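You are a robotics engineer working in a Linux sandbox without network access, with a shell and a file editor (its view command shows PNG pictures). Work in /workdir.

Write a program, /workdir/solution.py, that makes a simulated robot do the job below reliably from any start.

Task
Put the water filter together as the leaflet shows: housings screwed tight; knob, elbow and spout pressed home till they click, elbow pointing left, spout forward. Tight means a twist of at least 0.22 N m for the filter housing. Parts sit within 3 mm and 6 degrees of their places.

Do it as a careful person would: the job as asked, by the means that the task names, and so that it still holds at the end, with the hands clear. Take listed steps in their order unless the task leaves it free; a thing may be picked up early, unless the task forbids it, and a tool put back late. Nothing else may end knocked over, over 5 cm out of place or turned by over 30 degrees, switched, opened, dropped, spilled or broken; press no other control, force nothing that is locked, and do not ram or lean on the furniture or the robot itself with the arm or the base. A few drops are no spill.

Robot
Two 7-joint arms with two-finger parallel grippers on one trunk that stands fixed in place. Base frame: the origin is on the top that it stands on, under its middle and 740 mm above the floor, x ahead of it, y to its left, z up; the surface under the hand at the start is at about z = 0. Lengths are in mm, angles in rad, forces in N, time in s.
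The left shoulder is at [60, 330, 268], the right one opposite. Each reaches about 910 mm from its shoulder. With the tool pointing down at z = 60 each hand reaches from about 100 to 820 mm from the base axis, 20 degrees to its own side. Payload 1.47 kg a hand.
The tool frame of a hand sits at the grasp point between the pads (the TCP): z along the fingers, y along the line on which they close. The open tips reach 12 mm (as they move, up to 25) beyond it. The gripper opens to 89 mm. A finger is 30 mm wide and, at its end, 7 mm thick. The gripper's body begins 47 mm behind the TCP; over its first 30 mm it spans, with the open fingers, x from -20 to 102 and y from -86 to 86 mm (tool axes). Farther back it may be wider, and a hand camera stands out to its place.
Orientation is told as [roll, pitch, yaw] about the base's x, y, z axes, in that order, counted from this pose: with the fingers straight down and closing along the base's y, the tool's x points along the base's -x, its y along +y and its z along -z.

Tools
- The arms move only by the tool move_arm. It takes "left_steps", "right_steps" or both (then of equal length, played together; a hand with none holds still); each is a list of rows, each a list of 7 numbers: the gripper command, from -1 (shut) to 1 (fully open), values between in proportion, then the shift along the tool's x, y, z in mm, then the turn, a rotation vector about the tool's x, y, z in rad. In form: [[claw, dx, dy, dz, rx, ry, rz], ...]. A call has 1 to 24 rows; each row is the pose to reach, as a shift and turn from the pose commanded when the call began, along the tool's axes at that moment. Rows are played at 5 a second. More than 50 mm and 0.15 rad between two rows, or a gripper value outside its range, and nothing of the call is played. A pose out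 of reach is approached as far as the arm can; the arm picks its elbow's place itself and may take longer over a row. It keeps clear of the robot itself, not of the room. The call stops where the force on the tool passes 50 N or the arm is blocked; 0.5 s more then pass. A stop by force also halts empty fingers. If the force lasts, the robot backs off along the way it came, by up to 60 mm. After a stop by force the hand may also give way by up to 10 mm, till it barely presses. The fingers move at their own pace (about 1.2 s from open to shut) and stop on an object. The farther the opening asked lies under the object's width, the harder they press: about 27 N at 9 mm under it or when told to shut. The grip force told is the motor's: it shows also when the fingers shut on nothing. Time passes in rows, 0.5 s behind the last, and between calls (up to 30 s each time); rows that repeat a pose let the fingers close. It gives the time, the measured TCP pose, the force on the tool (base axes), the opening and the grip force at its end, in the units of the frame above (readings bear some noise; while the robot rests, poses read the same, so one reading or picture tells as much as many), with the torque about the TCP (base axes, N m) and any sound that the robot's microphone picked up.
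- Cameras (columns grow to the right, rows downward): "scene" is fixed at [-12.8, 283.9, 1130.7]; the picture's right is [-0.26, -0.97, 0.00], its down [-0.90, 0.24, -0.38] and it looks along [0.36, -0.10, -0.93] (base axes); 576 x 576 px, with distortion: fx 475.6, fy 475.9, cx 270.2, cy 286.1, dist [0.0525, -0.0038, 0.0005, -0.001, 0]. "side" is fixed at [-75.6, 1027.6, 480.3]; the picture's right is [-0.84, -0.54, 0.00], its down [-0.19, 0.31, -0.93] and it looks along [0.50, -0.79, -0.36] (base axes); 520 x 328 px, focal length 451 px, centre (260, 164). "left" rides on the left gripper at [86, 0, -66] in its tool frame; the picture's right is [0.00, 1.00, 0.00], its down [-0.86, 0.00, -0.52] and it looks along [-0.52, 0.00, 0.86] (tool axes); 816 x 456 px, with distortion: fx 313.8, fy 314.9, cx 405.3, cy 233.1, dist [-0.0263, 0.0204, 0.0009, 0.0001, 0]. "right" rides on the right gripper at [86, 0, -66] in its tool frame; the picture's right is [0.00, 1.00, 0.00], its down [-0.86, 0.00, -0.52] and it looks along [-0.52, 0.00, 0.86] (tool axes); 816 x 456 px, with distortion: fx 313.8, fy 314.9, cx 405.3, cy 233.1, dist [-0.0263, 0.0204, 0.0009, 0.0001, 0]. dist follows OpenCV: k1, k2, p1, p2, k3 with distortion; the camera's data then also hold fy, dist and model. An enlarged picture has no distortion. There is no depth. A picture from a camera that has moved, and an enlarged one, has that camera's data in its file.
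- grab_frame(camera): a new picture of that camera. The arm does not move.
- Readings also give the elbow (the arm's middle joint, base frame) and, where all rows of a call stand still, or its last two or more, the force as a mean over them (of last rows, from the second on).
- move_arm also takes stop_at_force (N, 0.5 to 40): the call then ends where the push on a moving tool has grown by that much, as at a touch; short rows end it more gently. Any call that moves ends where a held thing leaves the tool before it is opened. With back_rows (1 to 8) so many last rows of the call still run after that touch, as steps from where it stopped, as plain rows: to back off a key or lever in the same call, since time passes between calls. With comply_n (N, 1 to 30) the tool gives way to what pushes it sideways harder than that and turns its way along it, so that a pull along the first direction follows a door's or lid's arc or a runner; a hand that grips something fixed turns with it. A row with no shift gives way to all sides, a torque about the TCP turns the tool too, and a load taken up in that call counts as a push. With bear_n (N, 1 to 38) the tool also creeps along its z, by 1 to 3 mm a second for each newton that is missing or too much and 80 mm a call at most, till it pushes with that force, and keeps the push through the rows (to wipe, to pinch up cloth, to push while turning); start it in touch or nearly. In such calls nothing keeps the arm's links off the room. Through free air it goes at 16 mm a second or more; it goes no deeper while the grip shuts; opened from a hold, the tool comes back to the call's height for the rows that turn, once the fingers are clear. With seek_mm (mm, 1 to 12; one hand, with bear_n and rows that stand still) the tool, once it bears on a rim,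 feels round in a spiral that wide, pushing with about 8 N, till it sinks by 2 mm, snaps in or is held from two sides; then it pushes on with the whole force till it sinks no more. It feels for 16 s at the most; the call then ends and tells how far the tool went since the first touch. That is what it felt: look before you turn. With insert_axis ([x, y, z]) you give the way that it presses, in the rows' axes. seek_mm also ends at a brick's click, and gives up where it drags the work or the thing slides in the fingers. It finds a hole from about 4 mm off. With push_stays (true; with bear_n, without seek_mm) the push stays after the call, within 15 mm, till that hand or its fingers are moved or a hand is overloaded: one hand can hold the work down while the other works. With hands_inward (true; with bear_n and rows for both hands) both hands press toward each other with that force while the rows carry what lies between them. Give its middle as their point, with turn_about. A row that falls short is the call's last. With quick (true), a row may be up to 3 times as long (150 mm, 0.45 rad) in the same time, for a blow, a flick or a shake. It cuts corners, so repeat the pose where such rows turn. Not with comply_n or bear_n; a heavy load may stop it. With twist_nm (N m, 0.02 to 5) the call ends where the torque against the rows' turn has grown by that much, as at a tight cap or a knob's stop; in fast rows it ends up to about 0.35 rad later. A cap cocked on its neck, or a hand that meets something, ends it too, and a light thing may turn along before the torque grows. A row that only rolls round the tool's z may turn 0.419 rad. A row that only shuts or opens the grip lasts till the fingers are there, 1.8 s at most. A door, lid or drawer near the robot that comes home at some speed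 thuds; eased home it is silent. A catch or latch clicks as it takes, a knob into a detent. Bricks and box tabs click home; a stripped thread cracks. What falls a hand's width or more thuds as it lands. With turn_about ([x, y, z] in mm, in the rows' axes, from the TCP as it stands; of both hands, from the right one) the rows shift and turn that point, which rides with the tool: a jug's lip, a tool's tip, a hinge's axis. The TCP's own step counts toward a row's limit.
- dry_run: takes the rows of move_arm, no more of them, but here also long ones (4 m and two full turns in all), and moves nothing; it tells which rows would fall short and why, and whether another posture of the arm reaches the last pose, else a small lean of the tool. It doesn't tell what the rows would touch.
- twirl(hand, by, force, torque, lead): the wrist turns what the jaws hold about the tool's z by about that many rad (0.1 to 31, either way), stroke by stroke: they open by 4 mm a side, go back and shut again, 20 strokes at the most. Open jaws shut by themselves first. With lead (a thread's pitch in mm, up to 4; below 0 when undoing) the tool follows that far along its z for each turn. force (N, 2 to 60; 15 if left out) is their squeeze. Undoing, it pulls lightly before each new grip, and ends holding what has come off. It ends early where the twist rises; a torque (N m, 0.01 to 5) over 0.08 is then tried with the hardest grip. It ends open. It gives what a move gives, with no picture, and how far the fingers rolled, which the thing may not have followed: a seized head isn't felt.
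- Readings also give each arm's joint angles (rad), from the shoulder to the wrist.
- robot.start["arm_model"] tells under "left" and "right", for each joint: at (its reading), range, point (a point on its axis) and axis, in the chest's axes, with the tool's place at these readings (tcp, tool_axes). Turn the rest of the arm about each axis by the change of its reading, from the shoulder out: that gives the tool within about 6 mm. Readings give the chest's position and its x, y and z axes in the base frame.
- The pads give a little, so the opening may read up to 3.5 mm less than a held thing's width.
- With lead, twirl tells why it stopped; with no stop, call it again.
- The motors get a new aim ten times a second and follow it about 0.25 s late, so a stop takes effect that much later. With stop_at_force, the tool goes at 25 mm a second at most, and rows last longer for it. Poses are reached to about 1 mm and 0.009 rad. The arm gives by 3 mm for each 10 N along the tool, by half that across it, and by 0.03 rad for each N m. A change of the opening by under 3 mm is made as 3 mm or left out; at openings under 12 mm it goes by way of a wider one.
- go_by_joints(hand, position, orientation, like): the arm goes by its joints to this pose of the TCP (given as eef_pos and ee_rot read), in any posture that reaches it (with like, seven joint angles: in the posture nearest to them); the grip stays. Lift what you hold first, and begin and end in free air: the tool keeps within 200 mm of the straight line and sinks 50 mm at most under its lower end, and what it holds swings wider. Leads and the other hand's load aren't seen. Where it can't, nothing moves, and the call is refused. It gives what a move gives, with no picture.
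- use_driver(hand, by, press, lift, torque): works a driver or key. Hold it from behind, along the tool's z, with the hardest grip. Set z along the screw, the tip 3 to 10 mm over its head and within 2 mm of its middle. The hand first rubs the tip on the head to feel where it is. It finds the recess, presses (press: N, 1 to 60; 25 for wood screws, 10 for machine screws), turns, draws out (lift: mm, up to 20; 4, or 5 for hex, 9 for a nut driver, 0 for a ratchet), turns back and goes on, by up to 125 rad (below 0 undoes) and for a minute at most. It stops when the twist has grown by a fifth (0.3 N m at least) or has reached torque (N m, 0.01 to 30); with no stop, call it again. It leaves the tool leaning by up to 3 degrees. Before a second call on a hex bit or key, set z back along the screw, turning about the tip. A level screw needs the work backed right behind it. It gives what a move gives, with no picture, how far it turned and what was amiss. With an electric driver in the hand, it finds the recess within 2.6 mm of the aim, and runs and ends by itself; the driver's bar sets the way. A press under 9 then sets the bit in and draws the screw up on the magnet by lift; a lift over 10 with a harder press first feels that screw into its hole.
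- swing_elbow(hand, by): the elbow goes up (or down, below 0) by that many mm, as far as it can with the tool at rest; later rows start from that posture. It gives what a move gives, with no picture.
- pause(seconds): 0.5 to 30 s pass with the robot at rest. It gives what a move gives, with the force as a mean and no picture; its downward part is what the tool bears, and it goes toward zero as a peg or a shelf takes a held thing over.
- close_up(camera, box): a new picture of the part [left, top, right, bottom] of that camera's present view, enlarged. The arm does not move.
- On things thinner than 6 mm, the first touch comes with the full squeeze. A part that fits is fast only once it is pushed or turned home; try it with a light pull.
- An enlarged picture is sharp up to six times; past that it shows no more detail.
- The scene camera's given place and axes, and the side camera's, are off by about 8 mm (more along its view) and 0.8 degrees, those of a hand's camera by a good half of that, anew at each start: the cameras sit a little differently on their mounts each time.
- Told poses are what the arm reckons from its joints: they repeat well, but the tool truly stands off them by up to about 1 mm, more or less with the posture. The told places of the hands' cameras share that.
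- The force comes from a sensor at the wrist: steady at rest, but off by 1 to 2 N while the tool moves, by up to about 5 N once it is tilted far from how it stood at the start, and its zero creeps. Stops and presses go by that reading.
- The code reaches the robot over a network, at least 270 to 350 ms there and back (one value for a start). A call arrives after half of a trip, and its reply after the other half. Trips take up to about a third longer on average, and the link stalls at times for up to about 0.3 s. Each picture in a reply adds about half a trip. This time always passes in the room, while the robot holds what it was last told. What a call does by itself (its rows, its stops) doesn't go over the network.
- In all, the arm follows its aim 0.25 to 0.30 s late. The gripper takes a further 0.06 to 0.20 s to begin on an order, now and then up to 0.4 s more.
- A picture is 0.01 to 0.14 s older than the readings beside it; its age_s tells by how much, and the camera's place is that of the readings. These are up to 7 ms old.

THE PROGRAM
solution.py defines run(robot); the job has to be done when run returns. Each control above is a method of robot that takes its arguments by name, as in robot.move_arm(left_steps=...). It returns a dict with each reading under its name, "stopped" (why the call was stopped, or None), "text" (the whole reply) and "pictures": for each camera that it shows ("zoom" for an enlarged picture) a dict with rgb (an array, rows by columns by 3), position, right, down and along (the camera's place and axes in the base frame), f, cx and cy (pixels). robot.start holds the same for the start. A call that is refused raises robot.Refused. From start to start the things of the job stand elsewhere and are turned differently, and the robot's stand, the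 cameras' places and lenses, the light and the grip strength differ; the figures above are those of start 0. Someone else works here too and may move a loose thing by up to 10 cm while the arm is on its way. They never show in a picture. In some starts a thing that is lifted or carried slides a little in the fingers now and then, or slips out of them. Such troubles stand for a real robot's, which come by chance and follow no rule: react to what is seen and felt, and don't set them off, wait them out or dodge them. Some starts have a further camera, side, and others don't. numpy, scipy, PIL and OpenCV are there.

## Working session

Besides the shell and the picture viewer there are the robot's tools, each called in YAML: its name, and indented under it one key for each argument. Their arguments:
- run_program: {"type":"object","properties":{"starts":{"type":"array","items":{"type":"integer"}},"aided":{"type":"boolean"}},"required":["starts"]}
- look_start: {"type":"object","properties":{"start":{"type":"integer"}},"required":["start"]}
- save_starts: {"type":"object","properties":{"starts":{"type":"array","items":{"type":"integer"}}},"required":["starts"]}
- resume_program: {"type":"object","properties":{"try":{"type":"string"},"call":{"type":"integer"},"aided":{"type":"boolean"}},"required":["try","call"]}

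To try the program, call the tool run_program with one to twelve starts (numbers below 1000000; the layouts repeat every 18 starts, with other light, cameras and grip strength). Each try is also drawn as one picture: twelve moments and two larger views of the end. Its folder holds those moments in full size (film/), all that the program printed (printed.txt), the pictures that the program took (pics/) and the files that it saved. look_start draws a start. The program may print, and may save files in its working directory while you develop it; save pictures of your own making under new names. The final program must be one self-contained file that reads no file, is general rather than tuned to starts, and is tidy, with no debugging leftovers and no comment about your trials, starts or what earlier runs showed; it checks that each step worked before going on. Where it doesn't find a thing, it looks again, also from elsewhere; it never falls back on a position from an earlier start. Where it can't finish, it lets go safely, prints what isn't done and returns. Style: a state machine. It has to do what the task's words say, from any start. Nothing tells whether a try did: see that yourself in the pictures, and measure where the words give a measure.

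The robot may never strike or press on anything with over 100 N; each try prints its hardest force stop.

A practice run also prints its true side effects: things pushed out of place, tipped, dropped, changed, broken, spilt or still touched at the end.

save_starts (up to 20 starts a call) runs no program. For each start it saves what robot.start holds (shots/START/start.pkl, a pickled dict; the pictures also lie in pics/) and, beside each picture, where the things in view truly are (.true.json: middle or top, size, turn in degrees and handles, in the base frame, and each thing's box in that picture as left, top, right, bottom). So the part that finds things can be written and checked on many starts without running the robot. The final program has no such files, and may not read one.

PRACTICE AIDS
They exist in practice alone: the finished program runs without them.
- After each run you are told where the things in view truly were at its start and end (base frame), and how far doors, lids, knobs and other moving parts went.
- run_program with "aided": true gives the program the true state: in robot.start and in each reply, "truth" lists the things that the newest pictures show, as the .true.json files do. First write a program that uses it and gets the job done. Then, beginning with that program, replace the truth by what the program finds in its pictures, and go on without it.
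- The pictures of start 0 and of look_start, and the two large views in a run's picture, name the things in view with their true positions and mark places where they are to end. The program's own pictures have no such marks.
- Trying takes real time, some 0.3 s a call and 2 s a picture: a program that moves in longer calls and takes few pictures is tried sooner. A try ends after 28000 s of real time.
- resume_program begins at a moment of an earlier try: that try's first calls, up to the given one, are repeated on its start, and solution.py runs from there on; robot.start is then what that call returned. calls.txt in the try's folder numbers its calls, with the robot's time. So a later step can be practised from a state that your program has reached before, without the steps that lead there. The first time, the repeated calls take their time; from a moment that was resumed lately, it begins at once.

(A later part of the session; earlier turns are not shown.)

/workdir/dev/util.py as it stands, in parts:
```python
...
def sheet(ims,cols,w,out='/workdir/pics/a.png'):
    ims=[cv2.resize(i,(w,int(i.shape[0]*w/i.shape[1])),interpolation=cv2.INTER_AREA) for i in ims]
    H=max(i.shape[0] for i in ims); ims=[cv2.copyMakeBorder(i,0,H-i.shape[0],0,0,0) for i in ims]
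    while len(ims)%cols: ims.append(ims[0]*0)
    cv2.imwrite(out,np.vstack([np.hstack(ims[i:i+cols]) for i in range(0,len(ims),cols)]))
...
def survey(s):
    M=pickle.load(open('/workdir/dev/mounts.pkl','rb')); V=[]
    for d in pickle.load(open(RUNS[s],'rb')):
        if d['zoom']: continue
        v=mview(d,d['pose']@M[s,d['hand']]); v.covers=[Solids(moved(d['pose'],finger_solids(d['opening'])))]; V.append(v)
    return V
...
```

```bash
cd /workdir; cat dev/util.py dev/k.sh dev/t2.py dev/t5.py dev/t6.py dev/t7.py; cat tr.py
```

```text
import pickle,glob,json,sys,os,time
np.set_printoptions(precision=2,suppress=True,linewidth=170)
CA_=Rotation.from_matrix(np.array([[0,1,0],[-.8562,0,-.5167],[-.5167,0,.8562]]).T).as_matrix()
def mount_(m): return frame([86.5,0,-66.8],CA_)@frame(m[:3],Rotation.from_rotvec(m[3:]).as_matrix())
MR=np.array([-0.71,-0.6,-6.1,-5.8e-3,-.85e-3,2.44e-3]); ML=np.array([-4.4,3.7,3.0,4.6e-3,-6e-3,-.7e-3])
def oldview(f,m):
    d=pickle.load(open(f,'rb')); v=View(d['pic'],frame(*d['pose'])@mount_(m)); v.d=d; return v
def overlay(v,items,scale=1):
    im=np.ascontiguousarray(cv2.resize(v.rgb,None,fx=scale,fy=scale)[:,:,::-1])
    for shape,pose in items:
        for e in edges_of(shape,pose,[v],np.eye(3)):
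            off,con=e.nearest(1.)
            for p,o,c,s in zip(e.pixels,off,con,e.scale):
                cv2.circle(im,tuple(int(x) for x in ((p+.5)*scale-.5)*16),16,(0,255,0) if c>.5 and abs(o)<max(1.1,.5*s) else (0,0,255),-1,cv2.LINE_AA,4)
    return im
def sheet(ims,cols,w,out='/workdir/pics/a.png'):
    ims=[cv2.resize(i,(w,int(i.shape[0]*w/i.shape[1])),interpolation=cv2.INTER_AREA) for i in ims]
    H=max(i.shape[0] for i in ims); ims=[cv2.copyMakeBorder(i,0,H-i.shape[0],0,0,0) for i in ims]
    while len(ims)%cols: ims.append(ims[0]*0)
    cv2.imwrite(out,np.vstack([np.hstack(ims[i:i+cols]) for i in range(0,len(ims),cols)]))
RUNS={int(f.split('start')[1].split('/')[0]):f for f in sorted(glob.glob('/workdir/runs/01[56]_start*/survey.pkl'))}
def truth(s):
    th={}
    for f in sorted(glob.glob(f'/workdir/shots/{s%18}/pics/*.true.json')):
        for t in json.load(open(f))['things']:
            if 'size' in t: th[(t['name'],tuple(t['centre']))]=t
    return list(th.values())
def mview(d,pose):
    v=View(dict(d),pose); v.d=d; return v
def residuals(shape,pose,views,reach=1.,names=None):
    for i,(c,f) in enumerate(shape):
        E=edges_of([(c,f)],pose,views,np.eye(3))
        if not E: print(i,c,'none'); continue
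        o,k=(np.concatenate(x) for x in zip(*[(lambda r:(r[0]/e.scale,r[1]))(e.nearest(reach)) for e in E]))
        g=k>.5
        print(i,c,len(o),'found %.2f'%g.mean(),'off %.2f +- %.2f'%(np.median(o[g]),1.48*np.median(abs(o[g]-np.median(o[g])))) if g.any() else '')
def survey(s):
    M=pickle.load(open('/workdir/dev/mounts.pkl','rb')); V=[]
    for d in pickle.load(open(RUNS[s],'rb')):
        if d['zoom']: continue
        v=mview(d,d['pose']@M[s,d['hand']]); v.covers=[Solids(moved(d['pose'],finger_solids(d['opening'])))]; V.append(v)
    return V
def view9(f,h='right'):
    M=pickle.load(open('/workdir/dev/mounts.pkl','rb')); d=pickle.load(open(f,'rb')); v=View(d['pic'],frame(*d['pose'])@M[9,h]); v.d=d; v.tool=frame(*d['pose'])
    v.covers=[Solids(moved(v.tool,finger_solids(d.get('opening') or 89)))]; return v
def pp(r): return '%s rot %s sup %.2f n %d doubt %s'%(r.pose[:3,3],np.degrees(Rotation.from_matrix(r.pose[:3,:3]).as_euler('xyz')),r.support,r.count,r.doubt*[1,1,1,57,57,57])
def tune(make,par,jobs,steps=(1.,.5,.25),sig=.2):
    def score(p,refit=True):
        sh=make(*p); s=0
        for j in jobs:
            r=fit(sh,j[1],j[2],[j[0]],grain=.35)
            E=edges_of(sh,r.pose,[j[0]],np.eye(3)); o,k=(np.concatenate(x) for x in zip(*[(lambda r:(r[0]/e.scale,r[1]))(e.nearest(1.)) for e in E]))
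            s+=np.mean(np.clip(k,0,1)*np.exp(-(o/sig)**2))
        return s/len(jobs)
    par=list(par); best=score(par)
    for st in steps:
        for i in range(len(par)):
            for sg in (1,-1):
                while True:
                    q=list(par); q[i]+=sg*st; s=score(q)
                    if s>best+1e-3: best,par=s,q
                    else: break
    print(par,best); return par
#!/bin/bash
# run an offline test with all final pieces
cd /workdir/dev; t=$1; shift; cat p[0-9]*.py util.py $t > /tmp/k_$$.py; python3 /tmp/k_$$.py "$@"; rm /tmp/k_$$.py
import pickle
def run(robot):
    rd=dict(robot.start); arms=[Arm(robot,n,rd) for n in ('left','right')]
    prior=[block((600,-2000,-100),(900,2000,1500)),block((-200,-2000,-100),(900,2000,190)),block((480,-2000,0),(900,2000,270))]
    def go(a,p):
        o=arms[a is arms[0]]
        a.travel(p,Solids(prior+o.solids()),hand_skin(89))
    def park(a):
        go(a,frame(a.linkage.shoulder*(1,1,0)+400*Z)@turn(Z,a.side*.9)@frame(300*X)@turn(Z,np.pi)@DOWN)
    def station(x,y,z,yaw,slant):
        return frame((x,y,z))@turn(Z,yaw+np.pi)@turn(Y,slant)@DOWN@frame(-CAMERA_MOUNT[:3,3])
    for a in sorted(arms,key=lambda a:-a.pose[2,3]):
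        try: park(a)
        except Setback as e: print(a.name,e)
    out=[]
    def snap(a,around=None):
        v=a.look(around); out.append(dict(hand=a.name,pose=a.pose,opening=a.opening,rgb=v.rgb,f=v.focal[0],fy=v.focal[1],cx=v.centre[0],cy=v.centre[1],dist=v.lens,zoom=around is not None))
    for a in arms:
        for y,yaw in ((470,0.),(130,-.3)):
            for sl,x in ((CAMERA_SLANT,390),(0,420)):
                go(a,station(x,y*a.side,450,yaw*a.side,sl)); snap(a)
                if sl:
                    for s in (1,-1): snap(a,apply(a.pose,box_corners((-16,s*44,-25),(16,s*59,13))))
        park(a)
    pickle.dump(out,open('survey.pkl','wb'))
s=int(sys.argv[1]); V=survey(s); t=time.time()
P=Plan(V,(-100,-850),(800,700)); T=truth(s)
ims=[]
for c,h in (('blue',100),('plain',10),('green',90),('dark',90),('red',10),('green',0)):
    l=P.layer(c,h); ims.append(cv2.cvtColor(np.clip((l-np.median(l))*40+128,0,255).astype('u1')[::-1,::-1],8))
sheet(ims,3,520); print(time.time()-t)
def show(k,rest,yaws,n,key):
    t=time.time(); m=P.matches(k.shape,rest,yaws,n); c=(k.skin.min(0)+k.skin.max(0))/2
    out=[]
    for sc,p in m:
        d=min([np.linalg.norm(apply(p,c)[:2]-q['centre'][:2]) for q in T if key in q['name']]+[999]); out.append('%.2f@%d'%(sc,d))
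    print(k.name,'%.1fs'%(time.time()-t),*out)
Y_=lambda n,r=2*np.pi: np.arange(n)*r/n
show(BASE,frame(),Y_(120),3,'base'); show(TRAY,frame(),Y_(60,np.pi),4,'tray'); show(LEAFLET,frame(),np.radians([-4,-2,0,2,4]),3,'leaflet')
print([(round(float(a),2),p[0,3]) for a,p in P.matches(TABLE_EDGE.shape,frame(),[0],5)])
show(HOUSING,frame(),[0],5,'filter housing'); show(HOUSING,HOUSING.rests[1],Y_(36),4,'filter housing')
for n,k in CARTRIDGES.items(): show(k,frame(),[0],4,n)
show(SEAL,frame(10*Z),[0],5,'seal'); show(KNOB,frame(),[0],5,'knob'); show(ELBOW,ELBOW.rests[0],Y_(24),5,'elbow'); show(SPOUT,SPOUT.rests[0],Y_(36),4,'spout')
B0=frame((500.6,-9.3,0))@turn(Z,np.radians(-161.5))
R='/workdir/runs/008_start9/'; ims=[]
for i in range(5):
    v=view9(R+f'b{i}.pkl'); r=fit(BASE.shape,B0,[4,4,4,.01,.01,.03],[v]); print('wide',pp(r))
    V=[view9(f) for f in sorted(glob.glob(R+f'b{i}?*.pkl'))]; r=fit(BASE.shape,B0,[4,4,4,.01,.01,.03],V,grain=.15); print('zoom',pp(r))
    if i==0: residuals(BASE.shape,r.pose,V+[v])
for k,n,p in ((KNOB,'knob',frame((280,-325,4))),(HOUSING,'hous',frame((321,-222,4))),(ELBOW,'elbow',frame((325.8,-317,20))@turn(Z,-1.52)),(SPOUT,'spout',frame((425.7,-313,20))@turn(Z,-1.52))):
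    V=[view9(f) for f in sorted(glob.glob(R+f'p?{n}*.pkl'))]
    for v in V[:3]: print('  one',pp(fit(k.shape,p,[4,4,4,.04,.04,1e-4 if k.is_round else .1],[v])))
    r=fit(k.shape,p,[4,4,4,.04,.04,1e-4 if k.is_round else .1],V); print(n,pp(r)); residuals(k.shape,r.pose,V)
    ims+=[overlay(v,[(k.shape,r.pose)]) for v in V[:3]]
sheet(ims,3,600)
R='/workdir/runs/008_start9/'; ims=[]
def show(make,par,jobs):
    for j in jobs[:3]:
        r=fit(make(*par),j[1],j[2],[j[0]]); print('  ',pp(r)); ims.append(overlay(j[0],[(make(*par),r.pose)]))
sp=[2,2,1,.005,.005,1e-4]
J=[(view9(R+f'p{i}knob.pkl'),frame((280,-325,4)),sp) for i in (1,2)]
v=view9('/workdir/runs/009_start9/knobh.pkl'); J.append((v,v.tool@frame((0,0,tip_reach(25)+4))@DOWN,[2,1,2,.01,.01,1e-4]))
mk=lambda r1,h1,r2,h2: [('blue',rims(r1,0,h1,faces=(-1,)))][:0]+[('blue',flanks(r1,1,h1)),('blue',lambda e,f=rims(r1,0,h1,faces=(-1,)):tuple(a[f(e)[0][:,2]<1] for a in f(e))),('blue',lambda e,f=rims(r2,0,h2):tuple(a[f(e)[0][:,2]>1] for a in f(e)))]
show(mk,tune(mk,[12.5,12,12.5,15.5],J),J)
J=[(view9(R+f'p{i}hous.pkl'),frame((421,-217,4)),sp) for i in (0,1,2)]
mk=lambda r,a,b,c,r2: drum("blue",r,0,a,faces=(-1,))+drum("blue",r,b,c,faces=(1,))+[("any",flanks(r2,22,93))]
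show(mk,tune(mk,[28,18,97,102,27],J),J)
J=[(view9(R+f'p{i}elbow.pkl'),frame((325.8,-317,20))@turn(Z,-1.52),[2,2,1,.02,.02,.03]) for i in (0,1,2)]
mk=lambda top,rt,za,ra,rr,a,b: [("any",flanks(9,1,10)),("any",rims(9,0,top)),("any",circle(30*Z,rt)),("any",tube(spaced((11,0,za),(21,0,za),1.5),ra))]+moved_shape(frame(za*Z)@turn(Y,np.pi/2),drum("blue",rr,a,b,faces=(1,)))
show(mk,tune(mk,[28,6.5,20,8,7,22.5,26],J),J)
J=[(view9(R+f,),frame((425.7,-313,20))@turn(Z,-1.52)@turn(Y,.035),[2,2,1,.02,.02,.05]) for f in ('p0spoutf.pkl','p0spout.pkl','p1spoutf.pkl','p2spoutf.pkl','p1spout.pkl') ]
def mk(hb,rt,top,Rr,end):
    pipe=np.r_[spaced(38*Z,(top-4)*Z,4),np.c_[Rr+Rr*np.cos(BEND),0*BEND,top+Rr*np.sin(BEND)],spaced((2*Rr,0,top-4),(2*Rr,0,end),4)]
    return [("any",flanks(9,1,hb-1)),("any",rims(9,0,hb,faces=(-1,))),("any",tube(pipe,rt))]
show(mk,tune(mk,[27,4.5,114,30,101],J),J)
sheet(ims,3,560)
import json,glob,pickle,sys
for s in map(int,sys.argv[1:]):
    th={}
    for f in sorted(glob.glob(f'shots/{s}/pics/*.true.json')):
        for t in json.load(open(f))['things']:
            th[(t['name'],tuple(t.get('centre',t.get('top',[]))))]=t
    d=pickle.load(open(f'shots/{s}/start.pkl','rb'))
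    print('==',s,d['left_eef_pos'],d['right_eef_pos'],d['chest position'],list(d['pictures'])[3:],d['pictures']['scene']['position'])
    for k in sorted(th):
        t=th[k]
        if 'size' not in t: print('  ??',t); continue
        print('  ',t['name'].split()[-1] if 'cartridge' not in t['name'] else t['name'][:14],[int(x) for x in t['centre']],int(t['yaw']),t['tilt'],{a:b for a,b in t.items() if a not in('name','centre','size','yaw','tilt','foot_top_z','box')} or '', end=';')
    print()
```

View /workdir/start0/pics/000_scene.png

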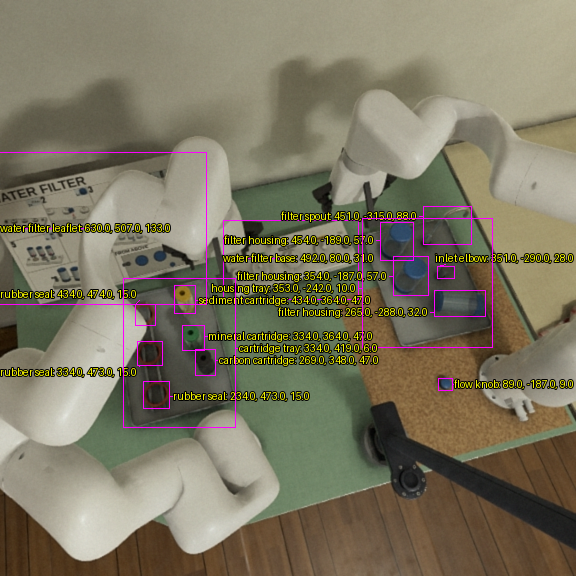

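```bash
cd /workdir; python3 tr.py $(seq 0 17) | cut -c1-900
```

```text
== 0 [375.5, 269.0, 356.2] [462.4, -25.6, 281.7] [-0.1, 0.1, 268.1] ['side'] [ -12.8  283.9 1130.7]
   carbon cartrid [269, 348, 47] -118 0 ;   cartridge tray [334, 419, 6] -90 0 ;   housing [265, -288, 32] -20 90 ;   housing [354, -187, 57] -1 0 ;   housing [454, -189, 57] -1 0 ;   spout [451, -315, 88] -2 2 ;   knob [89, -187, 9] 145 0 ;   tray [353, -242, 10] -91 0 ;   elbow [351, -290, 28] 89 0 ;   mineral cartri [334, 364, 47] 0 0 ;   seal [234, 473, 15] 0 0 ;   seal [334, 473, 15] 0 0 ;   seal [434, 474, 15] 0 0 ;   sediment cartr [434, 364, 47] 0 0 ;   base [492, 80, 31] 93 0 ;   leaflet [630, 507, 133] -88 0 ;
== 1 [462.1, -20.6, 259.7] [68.7, -730.2, 343.0] [-0.1, 0.1, 268.1] ['side'] [ 258.2 -524.1 1135.3]
   carbon cartrid [152, 46, 47] -108 0 ;   cartridge tray [237, 53, 6] -93 0 ;  ?? {'name': 'checked napkin', 'centre': [30.0, -919.0, 17.0], 'corners': [[49.0, -808.0, 2.0], [-30.0, -808.0, 3.0], [3.0, -995.0, 3.0], [98.0, -957.0, 11.0]], 'top_z': 54.0, 'own_corners': [[-23.0, -916.0, 25.0], [39.0, -1007.0, 3.0], [6.0, -961.0, 32.0], [-30.0, -808.0, 3.0]], 'lies_open': 0.19, 'box': [431, 212, 494, 253]}
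   housing [33, -543, 28] -103 90 ;   housing [258, -577, 57] -6 0 ;   housing [357, -587, 57] -6 0 ;   spout [344, -712, 88] -6 2 ;   knob [109, -617, 13] 92 0 ;   elbow [247, -679, 28] 84 0 ;   mineral cartri [233, -2, 47] -3 0 ;   seal [140, 114, 15] -3 0 ;   seal [240, 108, 15] -3 0 ;   seal [340, 102, 15] -3 0 ;   sediment cartr [333, -8, 47] -3 0 ;   base [375, -284, 31] 24 0 ;   leaflet [530, 97, 133] -87 0 ;
== 2 [388.3, -49.7, 338.1] [186.2, -709.9, 271.2] [0.1, -0.0, 268.1] ['side'] [ 171.9 -224.3 1191.5]
   carbon cartrid [216, -7, 47] -132 0 ;   cartridge tray [347, 45, 6] -92 0 ;  ?? {'name': 'checked napkin', 'centre': [130.0, -919.0, 17.0], 'corners': [[149.0, -808.0, 2.0], [70.0, -808.0, 3.0], [103.0, -995.0, 3.0], [198.0, -957.0, 11.0]], 'top_z': 54.0, 'own_corners': [[77.0, -916.0, 25.0], [139.0, -1007.0, 3.0], [106.0, -961.0, 32.0], [70.0, -808.0, 3.0]], 'lies_open': 0.19, 'box': [359, 89, 397, 113]}
   housing [103, -624, 28] 84 90 ;   housing [358, -479, 57] 5 0 ;   housing [458, -469, 57] 5 0 ;   spout [469, -595, 88] 5 2 ;   knob [239, -546, 13] 94 0 ;   tray [363, -534, 10] -85 0 ;   elbow [368, -582, 28] 95 0 ;   mineral cartri [345, -10, 47] -2 0 ;   seal [248, 102, 15] -2 0 ;   seal [348, 99, 15] -2 0 ;   seal [448, 96, 15] -2 0 ;   sediment cartr [445, -13, 47] -2 0 ;   base [455, -240, 31] -174 0 ;
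== 3 [433.5, 162.2, 272.7] [403.1, -226.5, 317.8] [0.1, 0.1, 268.0] ['side'] [  28.4 -129.6 1432.5]
   carbon cartrid [170, 119, 43] -38 0 ;   cartridge tray [351, 299, 6] -94 0 ;   housing [245, -346, 32] -79 90 ;   housing [331, -323, 57] 20 0 ;   housing [425, -289, 57] 20 0 ;   spout [468, -407, 88] 20 2 ;   knob [276, -417, 13] 126 0 ;   tray [350, -375, 10] -70 0 ;   elbow [366, -420, 28] 110 0 ;   mineral cartri [347, 244, 47] -4 0 ;   seal [255, 360, 15] -4 0 ;   seal [355, 354, 15] -4 0 ;   seal [454, 347, 15] -4 0 ;   sediment cartr [447, 238, 47] -4 0 ;   base [523, -37, 31] 32 0 ;   leaflet [637, 345, 133] -90 0 ;
== 4 [437.5, 150.2, 288.4] [341.7, -191.6, 337.4] [0.2, -0.0, 268.0] ['side'] [-165.5   38.7 1438.5]
   carbon cartrid [269, 229, 47] -8 0 ;   cartridge tray [347, 277, 6] -80 0 ;   housing [232, -373, 32] -133 90 ;   housing [340, -325, 57] 0 0 ;   housing [440, -325, 57] 0 0 ;   spout [440, -451, 88] 0 2 ;   knob [213, -432, 13] -166 0 ;   tray [340, -380, 10] -90 0 ;   elbow [340, -428, 28] 90 0 ;   mineral cartri [357, 223, 47] 10 0 ;   seal [239, 312, 15] 10 0 ;   seal [337, 331, 15] 10 0 ;   seal [435, 349, 15] 10 0 ;   sediment cartr [455, 241, 47] 10 0 ;   base [431, -62, 31] -127 0 ;   leaflet [640, 345, 133] -90 0 ;
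== 5 [462.2, -14.4, 302.3] [68.4, -730.4, 335.1] [0.0, 0.1, 268.0] ['side'] [   6.6 -282.9 1172.5]
   carbon cartrid [300, -7, 47] -92 0 ;   cartridge tray [359, 37, 6] -93 0 ;  ?? {'name': 'checked napkin', 'centre': [130.0, -919.0, 17.0], 'corners': [[149.0, -808.0, 2.0], [70.0, -808.0, 3.0], [103.0, -995.0, 3.0], [198.0, -957.0, 11.0]], 'top_z': 54.0, 'own_corners': [[77.0, -916.0, 25.0], [139.0, -1007.0, 3.0], [106.0, -961.0, 32.0], [70.0, -808.0, 3.0]], 'lies_open': 0.19, 'box': [151, 313, 195, 328]}
   housing [95, -482, 28] -112 90 ;   housing [340, -525, 57] 0 0 ;   housing [440, -525, 57] 0 0 ;   spout [440, -651, 88] 0 2 ;   knob [242, -539, 13] -141 0 ;   elbow [340, -628, 28] 90 0 ;   mineral cartri [357, -18, 47] -3 0 ;   seal [262, 97, 15] -3 0 ;   seal [362, 92, 15] -3 0 ;   seal [462, 87, 15] -3 0 ;   sediment cartr [457, -23, 47] -3 0 ;   base [486, -234, 31] -24 0 ;   leaflet [640, 145, 133] -90 0 ;
== 6 [387.4, -56.4, 314.8] [368.4, -412.5, 336.3] [-0.2, 0.1, 268.0] ['side'] [ 179.1 -668.7 1422.7]
   carbon cartrid [221, 19, 47] 93 0 ;   cartridge tray [351, 48, 6] -93 0 ;   housing [112, -550, 28] -110 90 ;   housing [359, -493, 57] -3 0 ;   housing [459, -498, 57] -3 0 ;   spout [452, -624, 88] -3 2 ;   knob [295, -555, 13] 47 0 ;   tray [356, -548, 10] -93 0 ;   elbow [354, -597, 28] 87 0 ;   mineral cartri [348, -7, 47] -3 0 ;   seal [255, 109, 15] -3 0 ;   seal [355, 103, 15] -3 0 ;   seal [454, 97, 15] -3 0 ;   sediment cartr [448, -13, 47] -3 0 ;   base [553, -279, 31] -173 0 ;   leaflet [638, 137, 133] -92 0 ;
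== 7 [414.6, 205.4, 266.3] [375.7, -111.0, 297.0] [0.0, 0.1, 268.0] ['side'] [  63.1  -86.3 1095.3]
   carbon cartrid [296, 341, 47] -34 0 ;   cartridge tray [368, 369, 6] -90 0 ;   housing [271, -342, 32] -9 90 ;   housing [358, -242, 57] 3 0 ;   housing [458, -237, 57] 3 0 ;   spout [464, -363, 88] 3 2 ;   knob [66, -214, 9] 145 0 ;   tray [361, -297, 10] -87 0 ;   elbow [363, -346, 28] 93 0 ;   mineral cartri [368, 314, 47] 0 0 ;   seal [268, 423, 15] 0 0 ;   seal [368, 423, 15] 0 0 ;   seal [468, 424, 15] 0 0 ;   sediment cartr [468, 314, 47] 0 0 ;   base [538, 7, 31] 22 0 ;   leaflet [642, 421, 133] -90 0 ;
== 8 [453.5, 95.2, 277.0] [389.5, -248.9, 347.5] [-0.1, 0.0, 268.0] ['side'] [ -99.  -142.9 1440.5]
   carbon cartrid [244, 259, 47] 36 0 ;   cartridge tray [345, 290, 6] -82 0 ;   housing [243, -288, 57] -70 0 ;   housing [354, -346, 57] -13 0 ;   housing [452, -368, 57] -13 0 ;   spout [424, -491, 88] -13 2 ;   knob [200, -395, 13] -107 0 ;   tray [342, -400, 10] -103 0 ;   elbow [332, -447, 28] 77 0 ;   mineral cartri [353, 235, 47] 8 0 ;   seal [238, 329, 15] 8 0 ;   seal [337, 344, 15] 8 0 ;   seal [436, 358, 15] 8 0 ;   sediment cartr [452, 250, 47] 8 0 ;   base [497, -94, 31] 159 0 ;   leaflet [643, 334, 133] -90 0 ;
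== 9 [397.5, 235.7, 278.1] [381.2, -88.5, 356.5] [0.1, 0.1, 267.9] ['side'] [  97.1 -693.1  675.2]
   carbon cartrid [275, 337, 47] -13 0 ;   cartridge tray [341, 384, 6] -98 0 ;   housing [221, -226, 57] 3 0 ;   housing [321, -222, 57] 3 0 ;   housing [421, -217, 57] 3 0 ;   spout [427, -343, 88] 3 2 ;   knob [280, -325, 13] -7 0 ;   tray [324, -277, 10] -87 0 ;   elbow [326, -325, 28] 93 0 ;   mineral cartri [334, 330, 47] -8 0 ;   seal [250, 452, 15] -8 0 ;   seal [349, 438, 15] -8 0 ;   seal [448, 425, 15] -8 0 ;   sediment cartr [433, 316, 47] -8 0 ;   base [501, -9, 31] -161 0 ;   leaflet [640, 445, 133] -90 0 ;
== 10 [386.4, -63.2, 287.4] [68.4, -730.6, 340.7] [0.2, -0.1, 267.9] ['side'] [-99.5 -39.  782.6]
   carbon cartrid [174, 24, 47] 14 0 ;   cartridge tray [257, 44, 6] -95 0 ;  ?? {'name': 'checked napkin', 'centre': [30.0, -919.0, 17.0], 'corners': [[49.0, -808.0, 2.0], [-30.0, -808.0, 3.0], [3.0, -995.0, 3.0], [98.0, -957.0, 11.0]], 'top_z': 54.0, 'own_corners': [[-23.0, -916.0, 25.0], [39.0, -1007.0, 3.0], [6.0, -961.0, 32.0], [-30.0, -808.0, 3.0]], 'lies_open': 0.19}
   housing [165, -510, 32] -107 90 ;   housing [254, -527, 57] -4 0 ;   housing [354, -533, 57] -4 0 ;   spout [345, -659, 88] -4 2 ;   knob [50, -615, 9] 60 0 ;   elbow [247, -630, 28] 86 0 ;   mineral cartri [252, -11, 47] -5 0 ;   seal [163, 107, 15] -5 0 ;   seal [262, 98, 15] -5 0 ;   seal [362, 89, 15] -5 0 ;   sediment cartr [352, -20, 47] -5 0 ;   base [338, -270, 31] 38 0 ;   leaflet [543, 159, 133] -90 0 ;
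== 11 [457.1, -72.1, 258.9] [68.3, -730.7, 328.8] [-0.0, -0.1, 268.2] ['side'] [-103.6  -37.7  778.9]
   carbon cartrid [129, 32, 47] -106 0 ;   cartridge tray [256, 45, 6] -89 0 ;  ?? {'name': 'checked napkin', 'centre': [30.0, -919.0, 17.0], 'corners': [[49.0, -808.0, 2.0], [-30.0, -808.0, 3.0], [3.0, -995.0, 3.0], [98.0, -957.0, 11.0]], 'top_z': 54.0, 'own_corners': [[-23.0, -916.0, 25.0], [39.0, -1007.0, 3.0], [6.0, -961.0, 32.0], [-30.0, -808.0, 3.0]], 'lies_open': 0.19}
   housing [170, -582, 32] -28 90 ;   housing [237, -508, 57] 8 0 ;   housing [336, -494, 57] 8 0 ;   spout [354, -619, 88] 8 2 ;   knob [198, -619, 13] -74 0 ;   elbow [252, -611, 28] 98 0 ;   mineral cartri [256, -10, 47] 1 0 ;   seal [155, 99, 15] 1 0 ;   seal [255, 100, 15] 1 0 ;   seal [355, 101, 15] 1 0 ;   sediment cartr [356, -9, 47] 1 0 ;   base [438, -257, 31] -24 0 ;   leaflet [540, 145, 133] -90 0 ;
== 12 [408.7, 217.0, 323.9] [383.3, -80.5, 290.5] [0.0, 0.1, 268.1] ['side'] [ 111.1  114.2 1163.8]
   carbon cartrid [205, 257, 47] -25 0 ;   cartridge tray [338, 350, 6] -87 0 ;   housing [257, -303, 32] -25 90 ;   housing [362, -240, 57] -9 0 ;   housing [460, -256, 57] -9 0 ;   spout [440, -381, 88] -9 2 ;   knob [129, -220, 9] 137 0 ;   tray [353, -295, 10] -99 0 ;   elbow [345, -342, 28] 81 0 ;   mineral cartri [341, 295, 47] 3 0 ;   seal [236, 399, 15] 3 0 ;   seal [336, 404, 15] 3 0 ;   seal [436, 409, 15] 3 0 ;   sediment cartr [441, 300, 47] 3 0 ;   base [475, 9, 31] 27 0 ;   leaflet [632, 469, 133] -92 0 ;
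== 13 [456.2, -75.7, 277.0] [358.8, -511.7, 316.8] [0.0, 0.1, 268.0] ['side'] [ 204.1   15.2 1137.4]
   carbon cartrid [163, -25, 43] -6 0 ;   cartridge tray [353, 48, 6] -96 0 ;   housing [97, -551, 28] -89 90 ;   housing [357, -498, 57] 3 0 ;   housing [457, -492, 57] 3 0 ;   spout [463, -618, 88] 3 2 ;   knob [237, -595, 13] 70 0 ;   tray [360, -552, 10] -87 0 ;   elbow [363, -601, 28] 93 0 ;   mineral cartri [348, -6, 47] -6 0 ;   seal [259, 113, 15] -6 0 ;   seal [359, 103, 15] -6 0 ;   seal [458, 93, 15] -6 0 ;   sediment cartr [447, -16, 47] -6 0 ;   base [528, -262, 31] -164 0 ;   leaflet [640, 145, 133] -90 0 ;
== 14 [392.5, 244.6, 288.0] [448.6, -114.3, 287.6] [0.0, -0.1, 267.9] ['side'] [ -23.7  158.3 1462.1]
   carbon cartrid [234, 321, 47] -28 0 ;   cartridge tray [336, 338, 6] -95 0 ;   housing [220, -189, 57] -141 0 ;   housing [346, -230, 57] -6 0 ;   housing [445, -240, 57] -6 0 ;   spout [432, -365, 88] -6 2 ;   knob [196, -285, 13] -79 0 ;   tray [340, -285, 10] -96 0 ;   elbow [335, -333, 28] 84 0 ;   mineral cartri [332, 283, 47] -5 0 ;   seal [241, 401, 15] -5 0 ;   seal [340, 393, 15] -5 0 ;   seal [440, 385, 15] -5 0 ;   sediment cartr [431, 275, 47] -5 0 ;   base [528, 23, 31] -157 0 ;   leaflet [636, 464, 133] -89 0 ;
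== 15 [454.4, -87.0, 286.0] [186.4, -709.7, 312.5] [-0.1, -0.1, 268.0] ['side'] [ 251.3 -400.3 1155. ]
   carbon cartrid [243, -50, 47] 55 0 ;   cartridge tray [345, 39, 6] -95 0 ;  ?? {'name': 'checked napkin', 'centre': [130.0, -919.0, 17.0], 'corners': [[149.0, -808.0, 2.0], [70.0, -808.0, 3.0], [103.0, -995.0, 3.0], [198.0, -957.0, 11.0]], 'top_z': 54.0, 'own_corners': [[77.0, -916.0, 25.0], [139.0, -1007.0, 3.0], [106.0, -961.0, 32.0], [70.0, -808.0, 3.0]], 'lies_open': 0.19}
   housing [261, -612, 32] -29 90 ;   housing [354, -501, 57] -2 0 ;   housing [454, -505, 57] -2 0 ;   spout [450, -631, 88] -2 2 ;   knob [101, -609, 9] -12 0 ;   elbow [351, -605, 28] 88 0 ;   mineral cartri [341, -15, 47] -5 0 ;   seal [250, 102, 15] -5 0 ;   seal [350, 94, 15] -5 0 ;   seal [449, 86, 15] -5 0 ;   sediment cartr [440, -23, 47] -5 0 ;   base [517, -303, 31] -163 0 ;   leaflet [640, 145, 133] -90 0 ;
== 16 [342.4, 189.9, 344.3] [376.7, -106.8, 298.6] [0.0, 0.2, 268.1] ['side'] [ -61.2  101.8 1461.5]
   carbon cartrid [292, 352, 47] 100 0 ;   cartridge tray [346, 362, 6] -86 0 ;   housing [276, -257, 32] -10 90 ;   housing [340, -225, 57] 0 0 ;   housing [440, -225, 57] 0 0 ;   spout [440, -351, 88] 0 2 ;   knob [152, -256, 9] 34 0 ;   tray [340, -280, 10] -90 0 ;   elbow [340, -328, 28] 90 0 ;   mineral cartri [350, 308, 47] 4 0 ;   seal [242, 410, 15] 4 0 ;   seal [342, 417, 15] 4 0 ;   seal [441, 424, 15] 4 0 ;   sediment cartr [449, 315, 47] 4 0 ;   base [475, -44, 31] -173 0 ;
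== 17 [409.4, 216.1, 278.5] [449.8, -108.8, 273.5] [0.0, -0.2, 268.0] ['side'] [  79.8    3.  1115. ]
   carbon cartrid [265, 286, 47] 19 0 ;   cartridge tray [347, 374, 6] -83 0 ;   housing [256, -223, 32] -102 90 ;   housing [339, -229, 57] 2 0 ;   housing [439, -227, 57] 2 0 ;   spout [442, -353, 88] 1 2 ;   knob [210, -286, 13] -166 0 ;   tray [341, -284, 10] -88 0 ;   elbow [342, -333, 28] 92 0 ;   mineral cartri [353, 320, 47] 7 0 ;   seal [241, 417, 15] 7 0 ;   seal [340, 429, 15] 7 0 ;   seal [439, 441, 15] 7 0 ;   sediment cartr [452, 332, 47] 7 0 ;   base [507, -19, 31] -165 0 ;   leaflet [642, 445, 133] -90 0 ;
```

```bash
cd /workdir; cat > dev/t8.py <<'E'
s=int(sys.argv[1]); V=survey(s)
sheet([v.rgb[:,:,::-1] for v in V],2,816)
E
dev/k.sh t8.py 1
```

```text
(no output)
```

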